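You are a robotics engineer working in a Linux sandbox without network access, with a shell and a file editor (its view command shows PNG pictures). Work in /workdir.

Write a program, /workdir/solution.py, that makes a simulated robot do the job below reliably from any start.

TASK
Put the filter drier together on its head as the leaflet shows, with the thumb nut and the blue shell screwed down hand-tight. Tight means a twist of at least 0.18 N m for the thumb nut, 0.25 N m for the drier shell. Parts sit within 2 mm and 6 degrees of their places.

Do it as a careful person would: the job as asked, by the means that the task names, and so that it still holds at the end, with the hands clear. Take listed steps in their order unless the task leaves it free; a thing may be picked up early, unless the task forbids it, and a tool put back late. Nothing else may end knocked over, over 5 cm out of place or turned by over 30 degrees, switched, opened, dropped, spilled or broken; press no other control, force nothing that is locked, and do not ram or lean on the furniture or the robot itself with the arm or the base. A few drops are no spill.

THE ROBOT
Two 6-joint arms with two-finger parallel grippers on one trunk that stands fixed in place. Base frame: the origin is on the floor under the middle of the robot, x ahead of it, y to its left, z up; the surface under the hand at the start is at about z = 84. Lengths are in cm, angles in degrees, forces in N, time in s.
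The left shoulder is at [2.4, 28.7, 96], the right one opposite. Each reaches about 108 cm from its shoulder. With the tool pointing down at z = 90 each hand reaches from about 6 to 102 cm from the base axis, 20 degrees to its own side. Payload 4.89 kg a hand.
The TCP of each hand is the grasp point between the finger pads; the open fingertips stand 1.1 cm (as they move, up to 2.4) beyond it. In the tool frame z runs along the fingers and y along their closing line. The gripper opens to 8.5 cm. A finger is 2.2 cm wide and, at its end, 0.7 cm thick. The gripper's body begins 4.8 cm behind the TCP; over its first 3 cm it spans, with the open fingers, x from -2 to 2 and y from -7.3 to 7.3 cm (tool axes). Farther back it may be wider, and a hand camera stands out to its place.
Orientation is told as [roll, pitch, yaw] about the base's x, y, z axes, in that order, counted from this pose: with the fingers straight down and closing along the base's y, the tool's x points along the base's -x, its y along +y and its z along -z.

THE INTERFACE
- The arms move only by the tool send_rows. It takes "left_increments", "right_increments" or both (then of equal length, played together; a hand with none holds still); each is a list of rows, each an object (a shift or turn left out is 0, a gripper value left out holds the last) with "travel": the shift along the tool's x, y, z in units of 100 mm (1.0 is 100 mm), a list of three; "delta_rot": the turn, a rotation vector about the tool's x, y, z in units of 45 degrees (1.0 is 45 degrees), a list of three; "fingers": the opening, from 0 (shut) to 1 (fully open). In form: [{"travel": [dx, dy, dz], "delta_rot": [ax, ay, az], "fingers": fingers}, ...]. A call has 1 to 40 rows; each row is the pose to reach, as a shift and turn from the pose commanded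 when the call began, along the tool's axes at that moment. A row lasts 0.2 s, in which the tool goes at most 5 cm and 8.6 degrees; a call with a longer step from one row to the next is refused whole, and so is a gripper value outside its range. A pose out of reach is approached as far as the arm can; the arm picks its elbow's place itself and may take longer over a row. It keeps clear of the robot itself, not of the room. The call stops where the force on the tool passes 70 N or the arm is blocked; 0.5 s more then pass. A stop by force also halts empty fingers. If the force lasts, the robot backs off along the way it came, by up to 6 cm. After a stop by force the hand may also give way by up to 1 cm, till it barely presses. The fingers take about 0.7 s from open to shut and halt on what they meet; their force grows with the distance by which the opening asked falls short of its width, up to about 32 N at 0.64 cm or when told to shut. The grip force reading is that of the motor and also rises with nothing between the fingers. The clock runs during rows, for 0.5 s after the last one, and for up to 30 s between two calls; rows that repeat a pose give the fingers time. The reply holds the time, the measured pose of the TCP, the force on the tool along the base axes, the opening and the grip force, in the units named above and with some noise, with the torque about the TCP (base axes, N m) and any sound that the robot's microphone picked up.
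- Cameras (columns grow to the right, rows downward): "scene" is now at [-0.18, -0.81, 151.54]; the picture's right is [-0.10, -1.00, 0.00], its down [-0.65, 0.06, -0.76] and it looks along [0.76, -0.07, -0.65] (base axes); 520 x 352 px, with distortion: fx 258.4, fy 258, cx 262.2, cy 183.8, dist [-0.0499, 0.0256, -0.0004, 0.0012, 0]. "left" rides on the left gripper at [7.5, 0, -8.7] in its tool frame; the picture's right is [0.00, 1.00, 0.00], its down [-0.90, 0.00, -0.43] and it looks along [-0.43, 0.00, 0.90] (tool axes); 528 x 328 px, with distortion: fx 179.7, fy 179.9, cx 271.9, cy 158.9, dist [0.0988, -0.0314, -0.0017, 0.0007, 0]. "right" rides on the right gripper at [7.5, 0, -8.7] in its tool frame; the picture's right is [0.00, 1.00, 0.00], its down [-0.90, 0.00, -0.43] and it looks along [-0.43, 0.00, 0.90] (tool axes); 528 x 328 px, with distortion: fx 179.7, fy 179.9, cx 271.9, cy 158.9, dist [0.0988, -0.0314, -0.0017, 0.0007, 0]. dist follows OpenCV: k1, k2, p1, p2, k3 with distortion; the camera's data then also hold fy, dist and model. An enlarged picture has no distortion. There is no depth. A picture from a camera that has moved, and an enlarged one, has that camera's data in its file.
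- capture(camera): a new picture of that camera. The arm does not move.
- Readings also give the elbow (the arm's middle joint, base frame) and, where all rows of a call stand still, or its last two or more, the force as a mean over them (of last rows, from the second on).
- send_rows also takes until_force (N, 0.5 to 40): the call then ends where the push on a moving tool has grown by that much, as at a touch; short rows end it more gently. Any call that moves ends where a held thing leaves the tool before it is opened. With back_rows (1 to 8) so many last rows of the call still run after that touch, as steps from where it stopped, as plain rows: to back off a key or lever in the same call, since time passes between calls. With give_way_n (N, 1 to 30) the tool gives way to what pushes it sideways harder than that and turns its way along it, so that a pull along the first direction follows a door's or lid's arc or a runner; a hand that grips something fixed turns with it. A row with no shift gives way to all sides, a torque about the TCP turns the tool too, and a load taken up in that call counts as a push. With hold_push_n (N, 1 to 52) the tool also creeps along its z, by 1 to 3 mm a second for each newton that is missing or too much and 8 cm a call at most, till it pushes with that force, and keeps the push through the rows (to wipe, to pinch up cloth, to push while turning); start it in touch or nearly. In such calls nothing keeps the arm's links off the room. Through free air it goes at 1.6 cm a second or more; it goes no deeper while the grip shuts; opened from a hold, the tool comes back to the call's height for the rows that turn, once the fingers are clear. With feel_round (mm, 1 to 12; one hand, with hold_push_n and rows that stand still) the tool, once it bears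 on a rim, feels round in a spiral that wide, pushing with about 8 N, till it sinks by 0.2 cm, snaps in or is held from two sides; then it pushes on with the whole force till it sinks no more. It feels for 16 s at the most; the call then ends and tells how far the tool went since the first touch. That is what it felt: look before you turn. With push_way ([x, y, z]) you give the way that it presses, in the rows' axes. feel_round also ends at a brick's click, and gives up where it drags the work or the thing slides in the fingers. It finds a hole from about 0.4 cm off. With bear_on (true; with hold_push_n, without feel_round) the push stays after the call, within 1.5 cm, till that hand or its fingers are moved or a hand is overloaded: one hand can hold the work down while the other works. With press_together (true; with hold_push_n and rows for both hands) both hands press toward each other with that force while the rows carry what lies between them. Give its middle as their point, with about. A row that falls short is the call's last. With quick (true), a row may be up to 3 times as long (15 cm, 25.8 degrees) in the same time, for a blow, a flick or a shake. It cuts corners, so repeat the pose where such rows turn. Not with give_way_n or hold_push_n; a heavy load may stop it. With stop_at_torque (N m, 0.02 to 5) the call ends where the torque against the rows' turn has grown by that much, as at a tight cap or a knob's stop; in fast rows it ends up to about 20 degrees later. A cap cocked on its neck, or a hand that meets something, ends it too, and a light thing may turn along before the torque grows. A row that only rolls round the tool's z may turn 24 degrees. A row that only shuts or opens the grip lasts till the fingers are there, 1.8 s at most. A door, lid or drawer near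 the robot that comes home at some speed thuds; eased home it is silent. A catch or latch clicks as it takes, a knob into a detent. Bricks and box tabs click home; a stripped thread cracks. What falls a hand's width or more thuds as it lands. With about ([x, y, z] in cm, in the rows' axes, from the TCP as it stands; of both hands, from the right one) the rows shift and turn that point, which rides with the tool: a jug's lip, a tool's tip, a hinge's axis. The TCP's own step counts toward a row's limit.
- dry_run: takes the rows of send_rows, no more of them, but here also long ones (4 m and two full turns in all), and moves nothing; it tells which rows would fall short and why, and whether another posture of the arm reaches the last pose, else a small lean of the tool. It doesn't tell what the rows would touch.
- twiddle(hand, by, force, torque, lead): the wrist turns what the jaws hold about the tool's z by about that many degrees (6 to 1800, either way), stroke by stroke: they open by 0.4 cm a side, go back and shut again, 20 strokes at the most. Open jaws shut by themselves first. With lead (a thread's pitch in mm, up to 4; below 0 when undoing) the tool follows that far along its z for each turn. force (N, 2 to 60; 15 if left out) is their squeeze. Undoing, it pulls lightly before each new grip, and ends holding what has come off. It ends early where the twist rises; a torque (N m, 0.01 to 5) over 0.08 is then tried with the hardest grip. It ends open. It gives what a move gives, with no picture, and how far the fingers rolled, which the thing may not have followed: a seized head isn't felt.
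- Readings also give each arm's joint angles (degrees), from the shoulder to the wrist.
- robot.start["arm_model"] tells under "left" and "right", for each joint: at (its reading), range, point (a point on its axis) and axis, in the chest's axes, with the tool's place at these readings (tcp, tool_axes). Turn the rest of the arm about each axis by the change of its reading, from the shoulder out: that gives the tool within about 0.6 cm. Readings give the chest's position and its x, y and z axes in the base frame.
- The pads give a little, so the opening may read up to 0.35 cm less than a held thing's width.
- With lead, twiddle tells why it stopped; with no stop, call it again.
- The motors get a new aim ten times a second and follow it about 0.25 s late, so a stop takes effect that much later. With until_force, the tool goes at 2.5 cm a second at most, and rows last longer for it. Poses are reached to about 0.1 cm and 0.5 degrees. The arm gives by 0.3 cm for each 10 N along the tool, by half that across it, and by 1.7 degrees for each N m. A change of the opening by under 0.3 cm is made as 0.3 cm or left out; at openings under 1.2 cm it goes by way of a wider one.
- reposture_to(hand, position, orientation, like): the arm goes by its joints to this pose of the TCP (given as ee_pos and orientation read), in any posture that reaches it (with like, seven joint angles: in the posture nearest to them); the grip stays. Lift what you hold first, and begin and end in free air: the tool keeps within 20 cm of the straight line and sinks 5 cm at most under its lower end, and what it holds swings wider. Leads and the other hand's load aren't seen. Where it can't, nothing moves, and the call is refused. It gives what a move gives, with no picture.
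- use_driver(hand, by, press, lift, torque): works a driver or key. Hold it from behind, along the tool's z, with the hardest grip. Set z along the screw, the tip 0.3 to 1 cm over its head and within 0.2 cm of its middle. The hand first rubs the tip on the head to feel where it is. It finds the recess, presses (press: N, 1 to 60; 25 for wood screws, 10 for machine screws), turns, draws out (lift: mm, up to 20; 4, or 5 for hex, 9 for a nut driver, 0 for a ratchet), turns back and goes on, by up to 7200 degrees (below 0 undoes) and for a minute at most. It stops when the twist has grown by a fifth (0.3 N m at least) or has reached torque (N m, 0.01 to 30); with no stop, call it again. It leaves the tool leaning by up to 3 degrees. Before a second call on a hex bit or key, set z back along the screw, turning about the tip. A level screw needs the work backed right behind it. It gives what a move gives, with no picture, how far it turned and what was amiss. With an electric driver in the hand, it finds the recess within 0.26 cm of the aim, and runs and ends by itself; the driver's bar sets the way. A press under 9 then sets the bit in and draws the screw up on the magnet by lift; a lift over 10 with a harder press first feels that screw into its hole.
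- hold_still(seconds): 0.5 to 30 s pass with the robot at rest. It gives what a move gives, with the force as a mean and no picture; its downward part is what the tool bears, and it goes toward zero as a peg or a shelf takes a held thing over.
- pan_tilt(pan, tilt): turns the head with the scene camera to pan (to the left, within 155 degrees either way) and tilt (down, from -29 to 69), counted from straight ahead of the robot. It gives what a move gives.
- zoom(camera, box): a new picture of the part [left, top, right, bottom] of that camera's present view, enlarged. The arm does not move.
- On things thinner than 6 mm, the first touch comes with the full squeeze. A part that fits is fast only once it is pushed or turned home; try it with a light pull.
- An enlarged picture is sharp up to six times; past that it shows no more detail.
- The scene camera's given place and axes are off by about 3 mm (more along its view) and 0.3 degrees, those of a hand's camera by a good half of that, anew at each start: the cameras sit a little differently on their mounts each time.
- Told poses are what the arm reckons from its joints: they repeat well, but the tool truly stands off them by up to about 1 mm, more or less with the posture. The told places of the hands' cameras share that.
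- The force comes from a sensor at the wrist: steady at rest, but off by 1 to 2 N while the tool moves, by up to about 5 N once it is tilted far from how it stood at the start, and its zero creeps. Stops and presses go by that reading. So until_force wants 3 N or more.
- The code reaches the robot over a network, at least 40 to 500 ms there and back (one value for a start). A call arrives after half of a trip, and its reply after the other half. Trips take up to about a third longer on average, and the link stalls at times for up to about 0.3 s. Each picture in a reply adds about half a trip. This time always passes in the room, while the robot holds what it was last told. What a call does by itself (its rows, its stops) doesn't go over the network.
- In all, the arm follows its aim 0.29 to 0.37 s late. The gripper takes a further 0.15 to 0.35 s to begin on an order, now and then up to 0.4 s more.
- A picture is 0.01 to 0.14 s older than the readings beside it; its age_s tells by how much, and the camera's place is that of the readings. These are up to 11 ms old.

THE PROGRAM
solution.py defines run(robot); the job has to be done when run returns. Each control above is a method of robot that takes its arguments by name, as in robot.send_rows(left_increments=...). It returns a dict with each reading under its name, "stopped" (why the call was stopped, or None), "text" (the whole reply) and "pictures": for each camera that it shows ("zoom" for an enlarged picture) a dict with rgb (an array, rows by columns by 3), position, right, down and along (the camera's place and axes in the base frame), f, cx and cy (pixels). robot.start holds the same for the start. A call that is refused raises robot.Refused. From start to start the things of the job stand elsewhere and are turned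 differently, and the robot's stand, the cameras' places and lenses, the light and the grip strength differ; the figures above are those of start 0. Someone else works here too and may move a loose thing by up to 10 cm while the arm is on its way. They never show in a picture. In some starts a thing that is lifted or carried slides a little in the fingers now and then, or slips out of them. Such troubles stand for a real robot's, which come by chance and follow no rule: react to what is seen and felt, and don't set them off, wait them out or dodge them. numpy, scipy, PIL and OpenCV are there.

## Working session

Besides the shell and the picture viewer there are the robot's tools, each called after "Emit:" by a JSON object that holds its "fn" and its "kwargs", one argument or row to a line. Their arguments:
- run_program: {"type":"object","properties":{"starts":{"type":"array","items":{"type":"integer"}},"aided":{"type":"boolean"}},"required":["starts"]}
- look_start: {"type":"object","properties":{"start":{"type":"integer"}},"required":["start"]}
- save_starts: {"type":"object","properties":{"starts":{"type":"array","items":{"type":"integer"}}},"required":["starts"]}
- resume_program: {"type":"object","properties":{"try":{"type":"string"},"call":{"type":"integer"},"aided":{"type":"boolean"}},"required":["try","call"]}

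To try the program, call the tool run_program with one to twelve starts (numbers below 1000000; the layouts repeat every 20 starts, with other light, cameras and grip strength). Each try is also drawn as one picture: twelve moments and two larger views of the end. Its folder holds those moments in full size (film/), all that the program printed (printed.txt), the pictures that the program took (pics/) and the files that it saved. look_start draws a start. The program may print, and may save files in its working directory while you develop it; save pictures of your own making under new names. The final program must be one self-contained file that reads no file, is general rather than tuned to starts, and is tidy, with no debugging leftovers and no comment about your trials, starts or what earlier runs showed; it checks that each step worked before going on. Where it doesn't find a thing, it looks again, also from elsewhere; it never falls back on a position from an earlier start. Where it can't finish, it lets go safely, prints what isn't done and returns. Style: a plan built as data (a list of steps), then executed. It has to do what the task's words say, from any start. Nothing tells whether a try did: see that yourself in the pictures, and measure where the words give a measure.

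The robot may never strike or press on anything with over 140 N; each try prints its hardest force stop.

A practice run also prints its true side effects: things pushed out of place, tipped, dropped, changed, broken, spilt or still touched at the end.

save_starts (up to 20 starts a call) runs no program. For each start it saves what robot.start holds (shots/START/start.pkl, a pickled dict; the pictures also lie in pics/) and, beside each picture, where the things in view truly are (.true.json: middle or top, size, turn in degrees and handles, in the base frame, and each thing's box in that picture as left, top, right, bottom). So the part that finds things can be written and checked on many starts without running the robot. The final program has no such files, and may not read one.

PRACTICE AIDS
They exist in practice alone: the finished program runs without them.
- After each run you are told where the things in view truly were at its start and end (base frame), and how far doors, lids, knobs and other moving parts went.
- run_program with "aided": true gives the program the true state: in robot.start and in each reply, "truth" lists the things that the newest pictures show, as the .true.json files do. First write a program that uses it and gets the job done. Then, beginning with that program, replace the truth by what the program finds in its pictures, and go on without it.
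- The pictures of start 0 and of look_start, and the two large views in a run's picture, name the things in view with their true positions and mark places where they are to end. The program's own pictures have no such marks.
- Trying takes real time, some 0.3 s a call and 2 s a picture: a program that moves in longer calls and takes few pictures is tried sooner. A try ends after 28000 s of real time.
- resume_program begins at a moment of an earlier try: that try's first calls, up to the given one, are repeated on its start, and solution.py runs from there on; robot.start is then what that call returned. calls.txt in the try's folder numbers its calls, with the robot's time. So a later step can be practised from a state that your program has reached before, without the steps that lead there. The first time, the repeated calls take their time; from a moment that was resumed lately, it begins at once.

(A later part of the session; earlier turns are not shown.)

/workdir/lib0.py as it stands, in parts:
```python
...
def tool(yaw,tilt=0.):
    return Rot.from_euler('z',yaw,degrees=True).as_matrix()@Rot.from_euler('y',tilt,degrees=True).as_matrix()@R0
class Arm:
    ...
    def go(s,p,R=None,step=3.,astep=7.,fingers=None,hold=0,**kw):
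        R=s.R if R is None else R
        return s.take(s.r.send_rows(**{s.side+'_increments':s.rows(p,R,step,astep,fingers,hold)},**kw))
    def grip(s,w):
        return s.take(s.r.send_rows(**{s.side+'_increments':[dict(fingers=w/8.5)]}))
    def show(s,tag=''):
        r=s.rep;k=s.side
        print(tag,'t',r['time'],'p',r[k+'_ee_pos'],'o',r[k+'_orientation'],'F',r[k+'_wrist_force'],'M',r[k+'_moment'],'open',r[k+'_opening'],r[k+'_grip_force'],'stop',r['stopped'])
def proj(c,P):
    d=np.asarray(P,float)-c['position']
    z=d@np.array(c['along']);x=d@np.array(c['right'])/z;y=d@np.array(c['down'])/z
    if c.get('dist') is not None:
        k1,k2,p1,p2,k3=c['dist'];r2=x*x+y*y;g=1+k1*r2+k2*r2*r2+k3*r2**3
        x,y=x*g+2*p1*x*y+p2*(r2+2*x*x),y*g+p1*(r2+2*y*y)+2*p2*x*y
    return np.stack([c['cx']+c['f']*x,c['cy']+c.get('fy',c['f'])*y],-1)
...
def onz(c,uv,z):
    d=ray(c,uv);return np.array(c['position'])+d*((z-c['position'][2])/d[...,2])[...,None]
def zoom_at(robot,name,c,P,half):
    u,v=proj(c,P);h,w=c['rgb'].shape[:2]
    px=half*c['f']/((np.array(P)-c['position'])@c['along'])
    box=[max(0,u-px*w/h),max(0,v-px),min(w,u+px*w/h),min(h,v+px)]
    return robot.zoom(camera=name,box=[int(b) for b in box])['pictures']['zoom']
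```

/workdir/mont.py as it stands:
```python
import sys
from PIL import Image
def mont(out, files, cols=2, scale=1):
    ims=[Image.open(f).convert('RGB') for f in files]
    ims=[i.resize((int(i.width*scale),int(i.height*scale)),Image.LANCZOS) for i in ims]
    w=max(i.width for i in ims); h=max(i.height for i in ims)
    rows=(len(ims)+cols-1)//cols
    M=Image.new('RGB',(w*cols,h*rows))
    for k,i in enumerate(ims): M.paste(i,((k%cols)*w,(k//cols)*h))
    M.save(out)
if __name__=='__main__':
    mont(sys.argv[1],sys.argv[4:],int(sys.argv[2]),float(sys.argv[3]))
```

View /workdir/v/a.png

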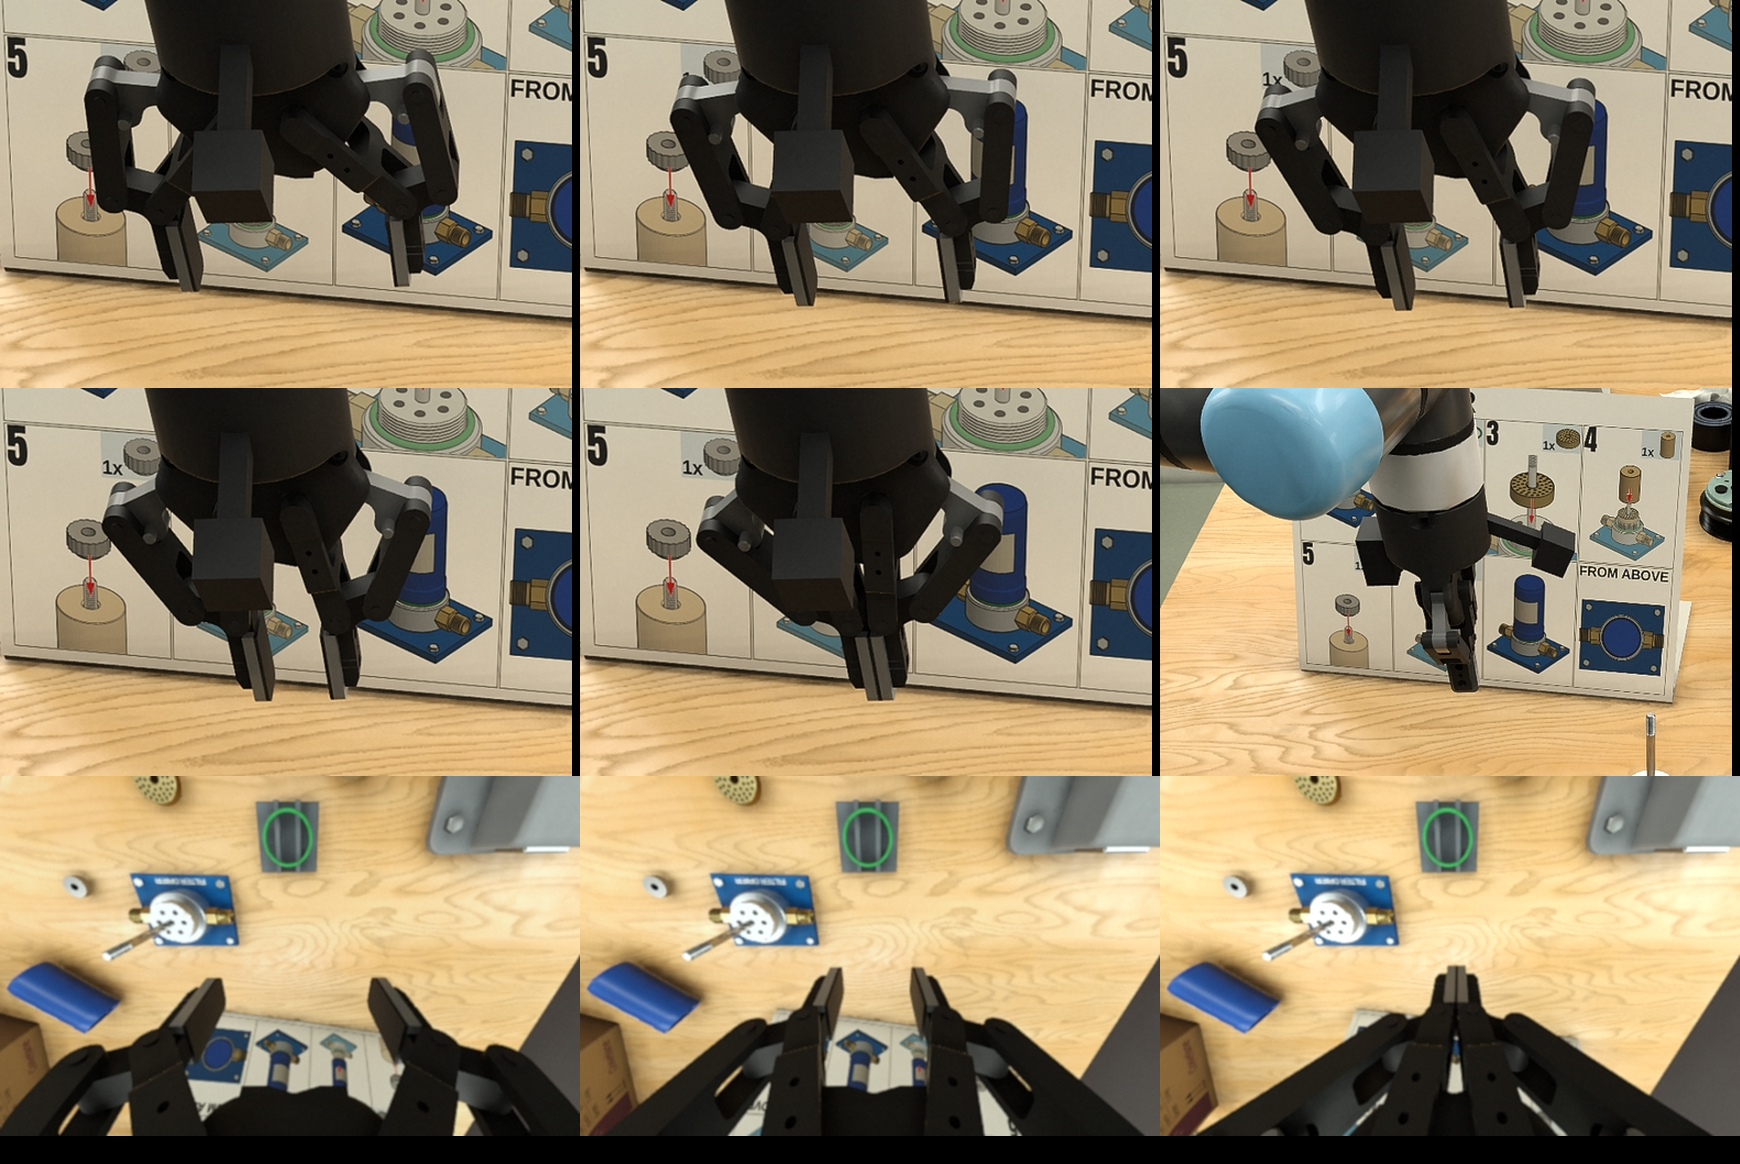

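```bash
cd /workdir; cat > meas0.py <<'E'
from lib0 import *
import cv2
from PIL import Image
from scipy.optimize import least_squares
P='runs/004_start1/pics/'
def load(n,P=P):
    c=json.load(open(P+n+'.json'));c={k:(np.array(v) if isinstance(v,list) else v) for k,v in c.items()};c['rgb']=np.array(Image.open(P+n+'.png').convert('RGB'));return c
if __name__=='__main__':
    obs=[]
    for n in ('006_zoom','007_zoom','012_zoom','016_zoom','017_zoom'):
        c=load(n);g=c['rgb'].max(2)
        k,lab,st,ce=cv2.connectedComponentsWithStats((g<120).astype(np.uint8))
        for i in range(1,k):
            q=onz(c,ce[i],89.2);r=np.hypot(q[0]-59.65,q[1]+2.6)
            a=st[i,4]*(((q-c['position'])@c['along'])/c['f'])**2
            if 1.0<r<2.0 and .12<a<.4:
                ang=np.degrees(np.arctan2(q[1]+2.6,q[0]-59.65));obs.append((c,ce[i],int(round((ang-30)/60))));print(n,q.round(2),round(a,3),round(ang))
    def res(x):
        return np.concatenate([proj(c,[x[0]+x[3]*np.cos(np.radians(30+60*k+x[4])),x[1]+x[3]*np.sin(np.radians(30+60*k+x[4])),x[2]])-uv for c,uv,k in obs])
    s=least_squares(res,[59.65,-2.6,89.2,1.45,0],loss='soft_l1');print(s.x,np.abs(s.fun).mean())
    x=s.x
    out=[]
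    for n in ('006_zoom','007_zoom','008_zoom','013_zoom','016_zoom','017_zoom'):
        c=load(n);im=cv2.resize(c['rgb'],None,fx=1.5,fy=1.5,interpolation=cv2.INTER_CUBIC)
        t=np.linspace(0,2*np.pi,60)
        for r,z in ((2.3,x[2]),(2.4,x[2]-.1),(2.4,x[2]-1.2),(3.1,x[2]-1.2),(3.2,x[2]-1.3),(3.2,84.8),(.3,x[2]+8.8),(.4,x[2]+8.7),(.4,x[2]+6.8)):
            uv=(proj(c,np.c_[x[0]+r*np.cos(t),x[1]+r*np.sin(t),t*0+z])+.5)*1.5-.5
            for u in uv: cv2.circle(im,(int(u[0]*16),int(u[1]*16)),10,(255,0,0),-1,cv2.LINE_AA,4)
        out.append(im)
    Image.fromarray(np.vstack([np.hstack(out[i:i+2]) for i in (0,2,4)])).save('v/a.png')
E
python3 meas0.py
```

```text
006_zoom [58.19 -3.75 89.2 ] 0.124 -142
006_zoom [58.19 -2.37 89.2 ] 0.127 171
007_zoom [58.21 -3.74 89.2 ] 0.176 -142
007_zoom [58.21 -2.35 89.2 ] 0.176 170
007_zoom [59.4  -4.43 89.2 ] 0.167 -98
007_zoom [60.6  -3.74 89.2 ] 0.157 -50
012_zoom [58.45 -3.76 89.2 ] 0.223 -136
012_zoom [58.45 -2.36 89.2 ] 0.229 169
012_zoom [59.66 -4.46 89.2 ] 0.207 -90
012_zoom [60.86 -3.79 89.2 ] 0.165 -45
012_zoom [60.87 -2.36 89.2 ] 0.203 11
016_zoom [58.44 -2.35 89.2 ] 0.281 169
016_zoom [58.44 -3.75 89.2 ] 0.279 -136
016_zoom [59.65 -4.45 89.2 ] 0.269 -90
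016_zoom [60.86 -2.35 89.2 ] 0.265 12
016_zoom [60.86 -3.75 89.2 ] 0.263 -44
017_zoom [58.44 -3.75 89.2 ] 0.297 -136
017_zoom [58.44 -2.35 89.2 ] 0.299 169
017_zoom [59.65 -4.45 89.2 ] 0.286 -90
017_zoom [60.86 -3.75 89.2 ] 0.281 -44
017_zoom [60.86 -2.35 89.2 ] 0.281 12
[ 5.96531586e+01 -3.05516431e+00  8.89877038e+01  1.40801917e+00
  5.79363158e-04] 0.4123711700298287
```

View /workdir/v/a.png

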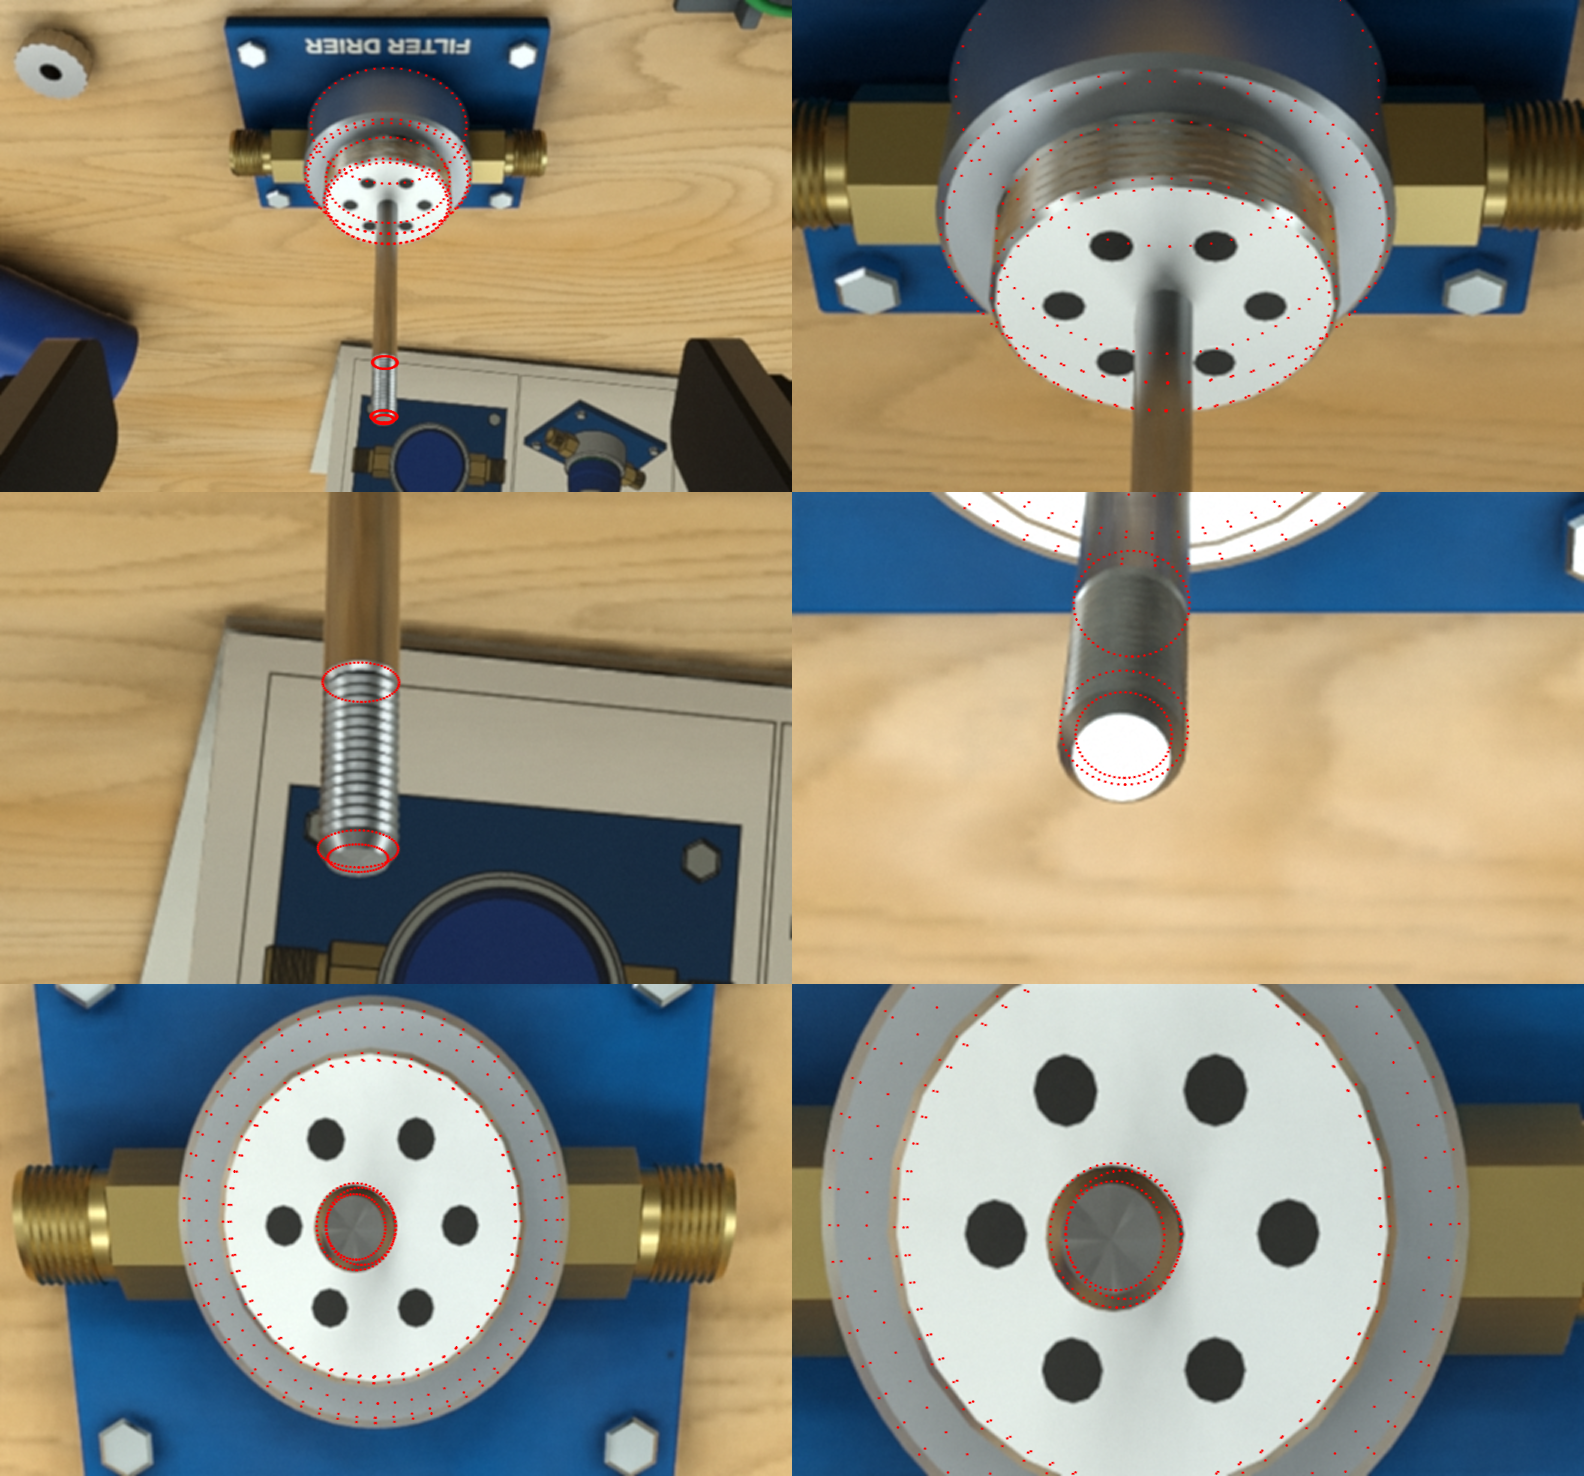

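```bash
cd /workdir
cat >> lib0.py <<'E'
def tip(w): return 1.1+np.sqrt(5.75**2-(w/2-.55)**2)-4.4
def truth(rep,name):
    for t in rep.get('truth',[]) if isinstance(rep.get('truth'),list) else rep.get('truth',{}).get('things',[]):
        if name in t['name']: return t
def look(robot,name,P,half):
    r=robot.capture(camera=name);c=r['pictures'][name]
    return r,zoom_at(robot,name,c,np.array(P),half)
E
cat lib0.py > solution.py; cat >> solution.py <<'E'
def run(robot):
    L=Arm(robot,'left');Rr=Arm(robot,'right')
    H=np.array([59.65,-3.05,0])
    Rr.go([40,-45,120]);Rr.show()
    L.go([51,11,110],tool(-90,0));L.show()
    R=tool(-180,45)
    L.go([51,11,105],R,hold=1);L.show();print(L.q)
    C=np.array([51,11,85.7]);c=np.array([-.3,0,1.35])
    L.go(C-R@c+[0,0,4],R,fingers=7.0,hold=2);L.show()
    look(robot,'left',C,4.5)
    L.go(C-R@c,R,step=1,hold=2);L.show();print(L.q)
    look(robot,'left',C,4.5)
    L.grip(5.6);L.show()
    r,_=look(robot,'left',C,4.5);print(truth(r,'ring'))
    L.go(C-R@c+[0,0,4],R,step=1,hold=2);L.show()
    r,_=look(robot,'left',C+[0,0,4],4.5);print(truth(r,'ring'))
    L.go(C-R@c,R,step=1,hold=2);L.show()
    for w in (5.2,4.5):
        L.grip(w);L.show()
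        r,_=look(robot,'left',C,4.5);print(truth(r,'ring'))
    L.grip(7);L.show()
    r,_=look(robot,'left',C,4.5);print(truth(r,'ring'))
E
```

```text
(no output)
```

Emit:
{"fn": "run_program", "kwargs": {
  "starts": [1],
  "aided": true
}}

```text
start 1: the program ran to its end; ended at 37 s after 25 calls; force stops 0; side effects: fd core is still touched; picture: runs/005_start1/film.png
truly, at the start (base frame, cm): sealing ring middle [51.0, 11.0, 85.7], turned -90.0 degrees; strainer middle [45.8, -2.7, 84.6], turned -153.0 degrees; desiccant core middle [43.5, 17.9, 87.0], turned -75.0 degrees; thumb nut middle [56.7, -15.7, 84.7], turned 154.0 degrees; drier shell middle [72.3, -22.5, 86.9], turned -137.0 degrees; left carton flap middle [76.3, -42.5, 108.1], turned to 100.0 degrees (shut 0.0, open 190.0); vice jaw middle [41.0, 36.0, 91.0], slid to 0.0 (shut 0.0, open 8.0); vice screw bar middle [33.5, 36.0, 88.6], turned to 0.0 degrees (shut 0.0, open 200.0); back carton flap middle [93.1, -37.3, 108.1], turned to 104.0 degrees (shut 0.0, open 190.0)
truly, at the end (base frame, cm): sealing ring middle [51.3, 11.1, 85.7], turned -83.0 degrees; strainer middle [45.8, -2.7, 84.6], turned -153.0 degrees; desiccant core middle [43.3, 18.1, 87.0], turned -71.0 degrees; thumb nut middle [56.7, -15.7, 84.7], turned 154.0 degrees; drier shell middle [72.3, -22.5, 86.9], turned -137.0 degrees; vice jaw middle [41.0, 36.0, 91.0], slid to 0.0 (shut 0.0, open 8.0); vice screw bar middle [33.5, 36.0, 88.6], turned to 0.0 degrees (shut 0.0, open 200.0); left carton flap middle [76.3, -42.5, 108.1], turned to 100.0 degrees (shut 0.0, open 190.0); leaflet middle [90.6, 12.9, 97.3], turned -101.0 degrees
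truly, parts that move: left carton flap turns from 0 (shut) to 190 (open) degrees: 100 at the start, 100 to 100 on the way, 100 at the end; vice jaw slides from 0 (shut) to 80 (open) mm: 0 at the start, 0 to 0 on the way, 0 at the end; vice screw bar turns from 0 (shut) to 200 (open) degrees: 0 at the start, 0 to 0 on the way, 0 at the end; back carton flap turns from 0 (shut) to 190 (open) degrees: 104 at the start, 104 to 104 on the way, 104 at the end
 t 2.7 p [39.96, -45.03, 119.94] o [0.1, -0.1, 0.0] F [-0.2, 0.6, -0.6] M [-0.09, -0.02, 0.01] open 8.52 0.0 stop None
 t 6.4 p [51.02, 11.05, 109.99] o [0.2, 0.0, -90.2] F [-1.0, 0.9, 0.8] M [-0.13, -0.13, 0.01] open 8.52 0.2 stop None
 t 10.7 p [50.94, 11.0, 105.03] o [0.2, 44.7, -179.6] F [1.0, 2.2, -0.2] M [-0.24, 0.03, -0.22] open 8.52 0.0 stop None
[29.3, 0.1, 0.0, 125.5, 166.4, 110.2, -158.0]
 t 13.1 p [50.26, 11.03, 90.88] o [-0.3, 45.0, 179.8] F [0.9, 2.8, -0.4] M [-0.31, -0.01, -0.29] open 7.03 0.0 stop None
 t 16.9 p [50.34, 10.95, 86.91] o [-0.2, 44.8, 179.8] F [2.2, 2.2, 2.0] M [-0.09, 0.12, -0.31] open 7.03 0.3 stop None
[29.8, 25.3, 0.0, 134.7, 200.7, 110.5, -158.0]
 t 19.9 p [50.34, 10.96, 86.85] o [-0.1, 44.9, 179.8] F [1.5, 2.5, 0.4] M [-0.29, 0.04, -0.33] open 5.69 0.7 stop None
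{'name': 'sealing ring', 'centre': [51.0, 11.0, 85.7], 'size': [5.8, 5.8, 0.4], 'yaw': -90.0, 'tilt': 0, 'foot_top_z': [85.5, 85.9]}
 t 23.7 p [50.21, 10.99, 90.89] o [0.1, 45.0, 180.0] F [0.2, 2.7, 0.2] M [-0.3, -0.02, -0.31] open 5.64 0.0 stop None
{'name': 'sealing ring', 'centre': [51.0, 13.4, 87.4], 'size': [5.8, 5.8, 0.4], 'yaw': -41.0, 'tilt': 89, 'foot_top_z': [84.4, 90.4]}
 t 27.4 p [50.26, 11.04, 86.88] o [-0.3, 44.8, 179.6] F [1.9, 2.2, 2.0] M [-0.13, 0.15, -0.29] open 5.64 0.1 stop None
 t 29.1 p [50.27, 11.07, 86.89] o [-0.1, 45.0, -179.8] F [1.9, 2.1, 2.7] M [0.01, 0.15, -0.28] open 5.28 0.9 stop None
{'name': 'sealing ring', 'centre': [51.2, 13.5, 87.4], 'size': [5.8, 5.8, 0.4], 'yaw': 0.0, 'tilt': 90, 'foot_top_z': [84.2, 90.5]}
 t 32.1 p [50.28, 11.07, 86.83] o [-0.3, 44.8, -180.0] F [1.0, 2.7, 0.7] M [-0.28, -0.03, -0.28] open 4.49 0.1 stop None
{'name': 'sealing ring', 'centre': [51.5, 11.9, 87.2], 'size': [5.8, 5.8, 0.4], 'yaw': -68.0, 'tilt': 64, 'foot_top_z': [84.1, 90.3]}
 t 35.3 p [50.28, 11.06, 86.84] o [-0.2, 45.3, -180.0] F [0.8, 2.6, 0.6] M [-0.27, 0.04, -0.31] open 7.08 0.1 stop None
{'name': 'sealing ring', 'centre': [51.3, 11.1, 85.7], 'size': [5.8, 5.8, 0.4], 'yaw': -83.0, 'tilt': 0, 'foot_top_z': [85.5, 85.9]}
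```

```bash
cd /workdir; P=runs/005_start1/pics; python3 mont.py v/a.png 4 0.9 $(ls $P/*_zoom.png) runs/005_start1/film/11*.png
```

```text
(no output)
```

View /workdir/v/a.png

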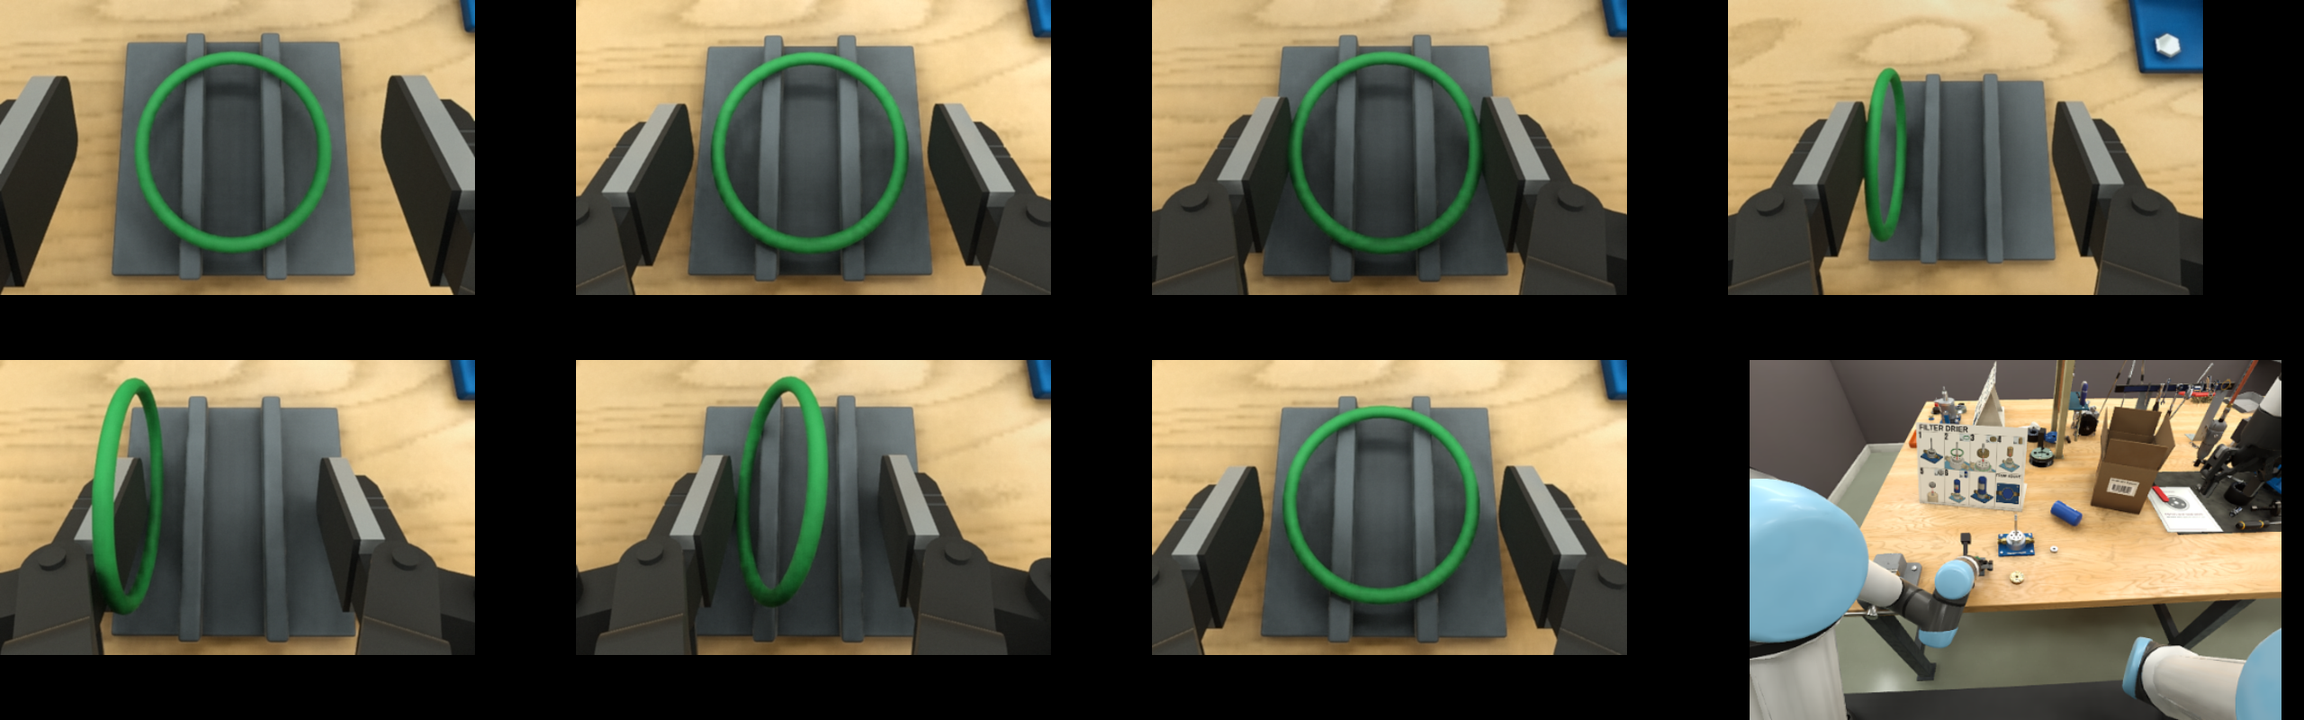

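```bash
cd /workdir; cat lib0.py > solution.py; cat >> solution.py <<'E'
def run(robot):
    L=Arm(robot,'left');Rr=Arm(robot,'right')
    Rr.go([40,-45,120])
    R=tool(0,0)
    C=np.array([51,11,85.7]);c=np.array([0,0,1.0])
    L.go(C-R@c+[0,0,8],R,fingers=7.0,hold=2);L.show()
    L.go(C-R@c,R,step=1,hold=2);L.show()
    for w in (5.6,5.2,4.8):
        L.grip(w);L.show()
        r,_=look(robot,'left',C,4.5);print(truth(r,'ring'))
    L.go(C-R@c+[0,0,4],R,step=1,hold=2);L.show()
    r,_=look(robot,'left',C+[0,0,4],4.5);print(truth(r,'ring'))
    L.go(C-R@c,R,step=1,hold=2);L.show()
    L.grip(7);L.show()
    r,_=look(robot,'left',C,4.5);t=truth(r,'ring');print(t)
    C=np.array(t['centre'])
    L.go(C+[0,0,6],fingers=1.0)
    c=np.array([0,0,1.8]);G=C+[0,-2.7,0]
    L.go(G-R@c+[0,0,3],R,hold=2);L.show()
    L.go(G-R@c,R,step=1,hold=2);L.show()
    r,_=look(robot,'left',C,4.5);print(truth(r,'ring'))
    L.grip(0);L.show()
    r,_=look(robot,'left',C,4.5);print(truth(r,'ring'))
    L.go(G-R@c+[0,0,4],R,step=1,hold=2);L.show()
    r,_=look(robot,'left',C+[0,0,4],4.5);print(truth(r,'ring'))
E
```

```text
(no output)
```

Emit:
{"fn": "run_program", "kwargs": {
  "starts": [1],
  "aided": true
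}}

```text
start 1: the program ran to its end; ended at 42 s after 30 calls; force stops 0; side effects: fd seal is still touched; picture: runs/006_start1/film.png
truly, at the start (base frame, cm): sealing ring middle [51.0, 11.0, 85.7], turned -90.0 degrees; strainer middle [45.8, -2.7, 84.6], turned -153.0 degrees; desiccant core middle [43.5, 17.9, 87.0], turned -75.0 degrees; thumb nut middle [56.7, -15.7, 84.7], turned 154.0 degrees; drier shell middle [72.3, -22.5, 86.9], turned -137.0 degrees; left carton flap middle [76.3, -42.5, 108.1], turned to 100.0 degrees (shut 0.0, open 190.0); vice jaw middle [41.0, 36.0, 91.0], slid to 0.0 (shut 0.0, open 8.0); vice screw bar middle [33.5, 36.0, 88.6], turned to 0.0 degrees (shut 0.0, open 200.0); back carton flap middle [93.1, -37.3, 108.1], turned to 104.0 degrees (shut 0.0, open 190.0)
truly, at the end (base frame, cm): sealing ring middle [50.9, 13.4, 88.3], turned -87.0 degrees; strainer middle [45.8, -2.7, 84.6], turned -153.0 degrees; desiccant core middle [43.5, 17.9, 87.0], turned -75.0 degrees; thumb nut middle [56.7, -15.7, 84.7], turned 154.0 degrees; drier shell middle [72.3, -22.5, 86.9], turned -137.0 degrees; vice jaw middle [41.0, 36.0, 91.0], slid to 0.0 (shut 0.0, open 8.0); vice screw bar middle [33.5, 36.0, 88.6], turned to 0.0 degrees (shut 0.0, open 200.0); left carton flap middle [76.3, -42.5, 108.1], turned to 100.0 degrees (shut 0.0, open 190.0); leaflet middle [90.6, 12.9, 97.3], turned -101.0 degrees
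truly, parts that move: left carton flap turns from 0 (shut) to 190 (open) degrees: 100 at the start, 100 to 100 on the way, 100 at the end; vice jaw slides from 0 (shut) to 80 (open) mm: 0 at the start, 0 to 0 on the way, 0 at the end; vice screw bar turns from 0 (shut) to 200 (open) degrees: 0 at the start, 0 to 0 on the way, 0 at the end; back carton flap turns from 0 (shut) to 190 (open) degrees: 104 at the start, 104 to 104 on the way, 104 at the end
 t 6.4 p [51.04, 11.01, 94.68] o [0.0, 0.0, 0.0] F [-1.1, 0.4, 0.4] M [-0.06, -0.14, 0.01] open 7.03 0.2 stop None
 t 9.6 p [51.0, 11.0, 86.72] o [0.0, 0.0, 0.0] F [-0.8, 0.9, 0.9] M [-0.13, -0.1, 0.02] open 7.03 0.1 stop None
 t 11.3 p [50.99, 11.0, 86.72] o [0.0, 0.0, 0.0] F [-1.0, 0.9, 1.1] M [-0.13, -0.13, 0.01] open 5.69 0.5 stop None
{'name': 'sealing ring', 'centre': [51.0, 11.0, 85.7], 'size': [5.8, 5.8, 0.4], 'yaw': -90.0, 'tilt': 0, 'foot_top_z': [85.5, 85.9]}
 t 14.3 p [50.99, 11.0, 86.73] o [0.0, 0.0, 0.0] F [-0.6, 0.9, 0.9] M [-0.13, -0.08, 0.02] open 5.09 0.7 stop None
{'name': 'sealing ring', 'centre': [51.0, 11.0, 85.7], 'size': [5.8, 5.8, 0.4], 'yaw': -90.0, 'tilt': 0, 'foot_top_z': [85.5, 85.9]}
 t 17.3 p [50.99, 11.0, 86.72] o [0.0, 0.0, 0.0] F [-0.6, 0.9, 0.9] M [-0.13, -0.08, 0.01] open 4.8 0.6 stop None
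{'name': 'sealing ring', 'centre': [51.0, 11.0, 85.7], 'size': [5.8, 5.8, 0.4], 'yaw': -90.0, 'tilt': 0, 'foot_top_z': [85.5, 85.9]}
 t 20.9 p [50.99, 11.0, 90.72] o [0.0, 0.0, 0.0] F [-0.7, 0.8, 0.7] M [-0.1, -0.1, 0.0] open 4.75 0.1 stop None
{'name': 'sealing ring', 'centre': [51.0, 11.7, 85.7], 'size': [5.8, 5.8, 0.4], 'yaw': -90.0, 'tilt': 0, 'foot_top_z': [85.5, 85.9]}
 t 24.6 p [50.98, 10.98, 86.65] o [0.0, 0.0, 0.0] F [-1.4, 0.8, 0.3] M [-0.11, -0.19, 0.02] open 4.75 0.1 stop None
 t 26.3 p [50.99, 10.98, 86.67] o [0.0, 0.0, 0.0] F [-1.3, 1.1, 0.4] M [-0.14, -0.18, 0.02] open 7.08 0.1 stop None
{'name': 'sealing ring', 'centre': [50.9, 13.3, 85.3], 'size': [5.8, 5.8, 0.4], 'yaw': -88.0, 'tilt': 24, 'foot_top_z': [84.0, 86.7]}
 t 31.5 p [50.89, 10.63, 90.12] o [0.0, 0.0, 0.0] F [-1.6, 0.9, 0.3] M [-0.12, -0.2, 0.0] open 1.03 0.0 stop None
 t 33.8 p [50.89, 10.46, 87.87] o [-0.5, -0.1, 0.0] F [-5.9, -0.6, 19.9] M [-0.3, 0.06, 0.04] open 1.08 0.3 stop None
{'name': 'sealing ring', 'centre': [50.9, 13.2, 85.6], 'size': [5.8, 5.8, 0.4], 'yaw': -87.0, 'tilt': 9, 'foot_top_z': [84.9, 86.2]}
 t 36.8 p [50.89, 10.38, 87.91] o [-0.5, -0.1, -0.1] F [-5.8, -2.1, 19.8] M [-0.21, 0.08, 0.03] open 0.6 28.8 stop None
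{'name': 'sealing ring', 'centre': [50.8, 13.0, 85.8], 'size': [5.8, 5.8, 0.4], 'yaw': -87.0, 'tilt': 4, 'foot_top_z': [85.4, 86.3]}
 t 40.4 p [50.93, 10.75, 90.28] o [0.5, 0.4, -0.1] F [-1.8, 0.3, -0.5] M [-0.04, -0.24, -0.01] open 0.6 29.4 stop None
{'name': 'sealing ring', 'centre': [50.9, 13.4, 88.3], 'size': [5.8, 5.8, 0.4], 'yaw': -87.0, 'tilt': 3, 'foot_top_z': [87.9, 88.7]}
```

```bash
cd /workdir; P=$(ls -d runs/* | tail -1)/pics; python3 mont.py v/a.png 4 0.9 $(ls $P/*_zoom.png)
```

```text
(no output)
```

View /workdir/v/a.png

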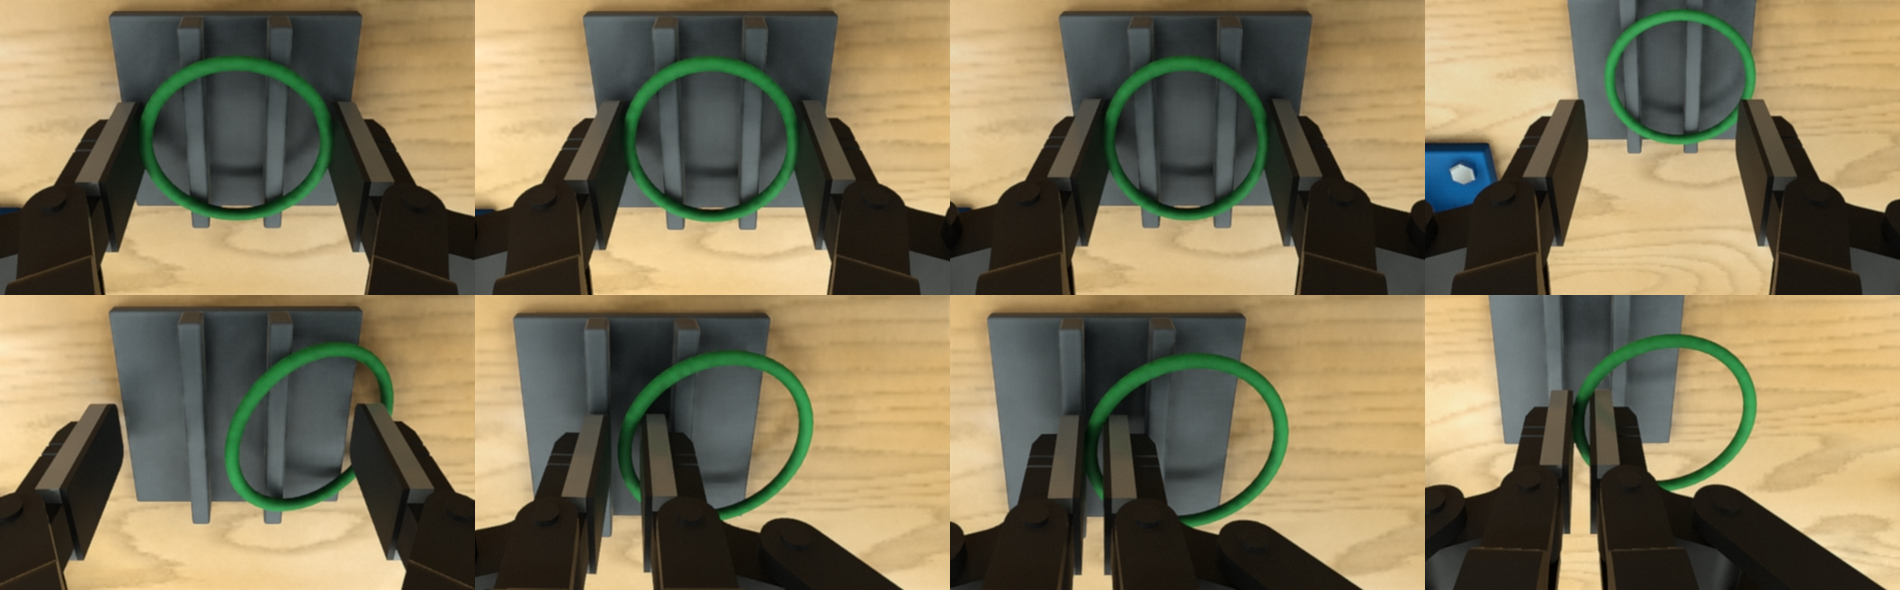

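```bash
cd /workdir
cat lib0.py > solution.py; cat >> solution.py <<'E'
def rx(a): return Rot.from_euler('x',a,degrees=True).as_matrix()
def run(robot):
    L=Arm(robot,'left');Rr=Arm(robot,'right')
    H=np.array([59.65,-3.05,0])
    Rr.go([40,-45,120])
    R=rx(-28)@tool(0,0)   # fingers point to -y
    print(R[:,2])
    C=np.array([51,11,85.7]);G=C+[0,2.65,0];c=np.array([0,0,2.44-.4])
    L.go(G-R@c+[0,0,10],R,fingers=1.3,hold=2);L.show()
    L.go(G-R@c-R[:,2]*3,R,hold=2);L.show()
    L.go(G-R@c,R,step=.7,hold=2);L.show()
    r,_=look(robot,'left',C,4.5);print(truth(r,'ring'))
    L.grip(0);L.show()
    r,_=look(robot,'left',C,4.5);print(truth(r,'ring'))
    L.go(G-R@c+[0,0,4],R,step=1,hold=2);L.show()
    r,_=look(robot,'left',C+[0,0,4],4.5);t=truth(r,'ring');print(t)
    off=np.array(t['centre'])-L.p
    L.go(L.p+[0,0,12]);L.go(H+[0,0,101]-off,hold=2);L.show()
    r,_=look(robot,'left',H+[0,0,98],5);t=truth(r,'ring');print(t)
    L.go(H+[0,0,91]-off,step=1,hold=2);L.show()
    r,_=look(robot,'left',H+[0,0,90],5);t=truth(r,'ring');print(t)
    L.go(H+[0,0,88.5]-off,step=.2,until_force=4);L.show()
    r,_=look(robot,'left',H+[0,0,89],5);t=truth(r,'ring');print(t)
    L.grip(1.3);L.show()
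    r,_=look(robot,'left',H+[0,0,89],5);t=truth(r,'ring');print(t)
    L.go(L.p-R[:,2]*4,step=1,hold=2);L.show()
    r,_=look(robot,'left',H+[0,0,89],5);t=truth(r,'ring');print(t)
E
```

```text
(no output)
```

Emit:
{"fn": "run_program", "kwargs": {
  "starts": [1],
  "aided": true
}}

```text
start 1: the program ran to its end; ended at 41 s after 28 calls; force stops 0; side effects: none; picture: runs/007_start1/film.png
truly, at the start (base frame, cm): sealing ring middle [51.0, 11.0, 85.7], turned -90.0 degrees; strainer middle [45.8, -2.7, 84.6], turned -153.0 degrees; desiccant core middle [43.5, 17.9, 87.0], turned -75.0 degrees; thumb nut middle [56.7, -15.7, 84.7], turned 154.0 degrees; drier shell middle [72.3, -22.5, 86.9], turned -137.0 degrees; left carton flap middle [76.3, -42.5, 108.1], turned to 100.0 degrees (shut 0.0, open 190.0); vice jaw middle [41.0, 36.0, 91.0], slid to 0.0 (shut 0.0, open 8.0); vice screw bar middle [33.5, 36.0, 88.6], turned to 0.0 degrees (shut 0.0, open 200.0); back carton flap middle [93.1, -37.3, 108.1], turned to 104.0 degrees (shut 0.0, open 190.0)
truly, at the end (base frame, cm): sealing ring middle [60.0, -3.0, 87.8], turned -90.0 degrees; strainer middle [45.8, -2.7, 84.6], turned -153.0 degrees; desiccant core middle [43.5, 17.9, 87.0], turned -75.0 degrees; thumb nut middle [56.7, -15.7, 84.7], turned 154.0 degrees; drier shell middle [72.3, -22.5, 86.9], turned -137.0 degrees; leaflet middle [90.6, 12.9, 97.3], turned -101.0 degrees; left carton flap middle [76.3, -42.5, 108.1], turned to 100.0 degrees (shut 0.0, open 190.0); vice jaw middle [41.0, 36.0, 91.0], slid to 0.0 (shut 0.0, open 8.0); vice screw bar middle [33.5, 36.0, 88.6], turned to 0.0 degrees (shut 0.0, open 200.0)
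truly, parts that move: left carton flap turns from 0 (shut) to 190 (open) degrees: 100 at the start, 100 to 100 on the way, 100 at the end; vice jaw slides from 0 (shut) to 80 (open) mm: 0 at the start, 0 to 0 on the way, 0 at the end; vice screw bar turns from 0 (shut) to 200 (open) degrees: 0 at the start, 0 to 0 on the way, 0 at the end; back carton flap turns from 0 (shut) to 190 (open) degrees: 104 at the start, 104 to 104 on the way, 104 at the end
[ 0.         -0.46947156 -0.88294759]
 t 6.2 p [50.97, 14.68, 97.5] o [-28.1, -0.1, -0.2] F [0.9, 0.5, 1.1] M [-0.03, 0.04, -0.03] open 1.25 0.1 stop None
 t 8.3 p [50.97, 15.97, 90.14] o [-28.0, 0.0, 0.3] F [0.9, 0.8, 0.5] M [-0.09, 0.03, -0.04] open 1.25 0.2 stop None
 t 10.7 p [51.04, 14.66, 87.49] o [-28.0, 0.1, -0.3] F [0.8, 0.1, 1.0] M [0.02, 0.04, -0.01] open 1.25 0.1 stop None
{'name': 'sealing ring', 'centre': [51.0, 11.0, 85.7], 'size': [5.8, 5.8, 0.4], 'yaw': -90.0, 'tilt': 0, 'foot_top_z': [85.5, 85.9]}
 t 13.9 p [51.04, 14.66, 87.5] o [-28.0, 0.1, -0.3] F [0.5, 0.3, 1.0] M [0.0, 0.0, -0.01] open 0.67 30.6 stop None
{'name': 'sealing ring', 'centre': [51.0, 11.1, 85.8], 'size': [5.8, 5.8, 0.4], 'yaw': -90.0, 'tilt': 3, 'foot_top_z': [85.4, 86.2]}
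 t 17.7 p [51.02, 14.54, 91.5] o [-28.0, 0.1, 0.3] F [0.2, 0.6, 0.5] M [-0.08, -0.05, -0.01] open 0.67 30.2 stop None
{'name': 'sealing ring', 'centre': [51.0, 11.0, 89.8], 'size': [5.8, 5.8, 0.4], 'yaw': -90.0, 'tilt': 3, 'foot_top_z': [89.4, 90.2]}
 t 23.5 p [59.65, 0.45, 102.76] o [-28.0, 0.1, 0.3] F [-0.5, 1.4, 1.5] M [-0.11, -0.14, 0.05] open 0.67 30.2 stop None
{'name': 'sealing ring', 'centre': [59.6, -3.1, 101.0], 'size': [5.8, 5.8, 0.4], 'yaw': -90.0, 'tilt': 3, 'foot_top_z': [100.7, 101.4]}
 t 28.5 p [59.67, 0.49, 92.66] o [-28.0, 0.1, 0.3] F [0.7, 0.0, 1.0] M [0.04, 0.01, -0.02] open 0.67 30.6 stop None
{'name': 'sealing ring', 'centre': [59.7, -3.1, 91.0], 'size': [5.8, 5.8, 0.4], 'yaw': -90.0, 'tilt': 3, 'foot_top_z': [90.6, 91.3]}
 t 32.9 p [59.64, 0.53, 90.99] o [-27.9, 0.1, 0.3] F [0.8, 0.1, 0.2] M [0.01, -0.03, 0.01] open 0.67 30.0 stop stopped in row 11 (left hand): the force on the tool changed by as much as was asked; the commanded pose now lies on the row's line, as far along as the tool got
{'name': 'sealing ring', 'centre': [59.6, -3.1, 89.3], 'size': [5.8, 5.8, 0.4], 'yaw': -89.0, 'tilt': 3, 'foot_top_z': [88.9, 89.6]}
 t 35.9 p [59.64, 0.52, 91.01] o [-28.0, 0.1, 0.3] F [0.3, 0.0, 0.3] M [-0.02, -0.05, 0.01] open 1.27 0.1 stop None
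{'name': 'sealing ring', 'centre': [60.0, -3.0, 87.8], 'size': [5.8, 5.8, 0.4], 'yaw': -90.0, 'tilt': 0, 'foot_top_z': [87.6, 88.0]}
 t 39.5 p [59.63, 2.36, 94.53] o [-28.0, 0.1, 0.3] F [0.0, 0.6, 0.4] M [-0.08, -0.08, 0.02] open 1.27 0.1 stop None
{'name': 'sealing ring', 'centre': [60.0, -3.0, 87.8], 'size': [5.8, 5.8, 0.4], 'yaw': -90.0, 'tilt': 0, 'foot_top_z': [87.6, 88.0]}
```

```bash
cd /workdir; P=$(ls -d runs/* | tail -1)/pics; python3 mont.py v/a.png 4 0.9 $(ls $P/*_zoom.png)
```

```text
(no output)
```

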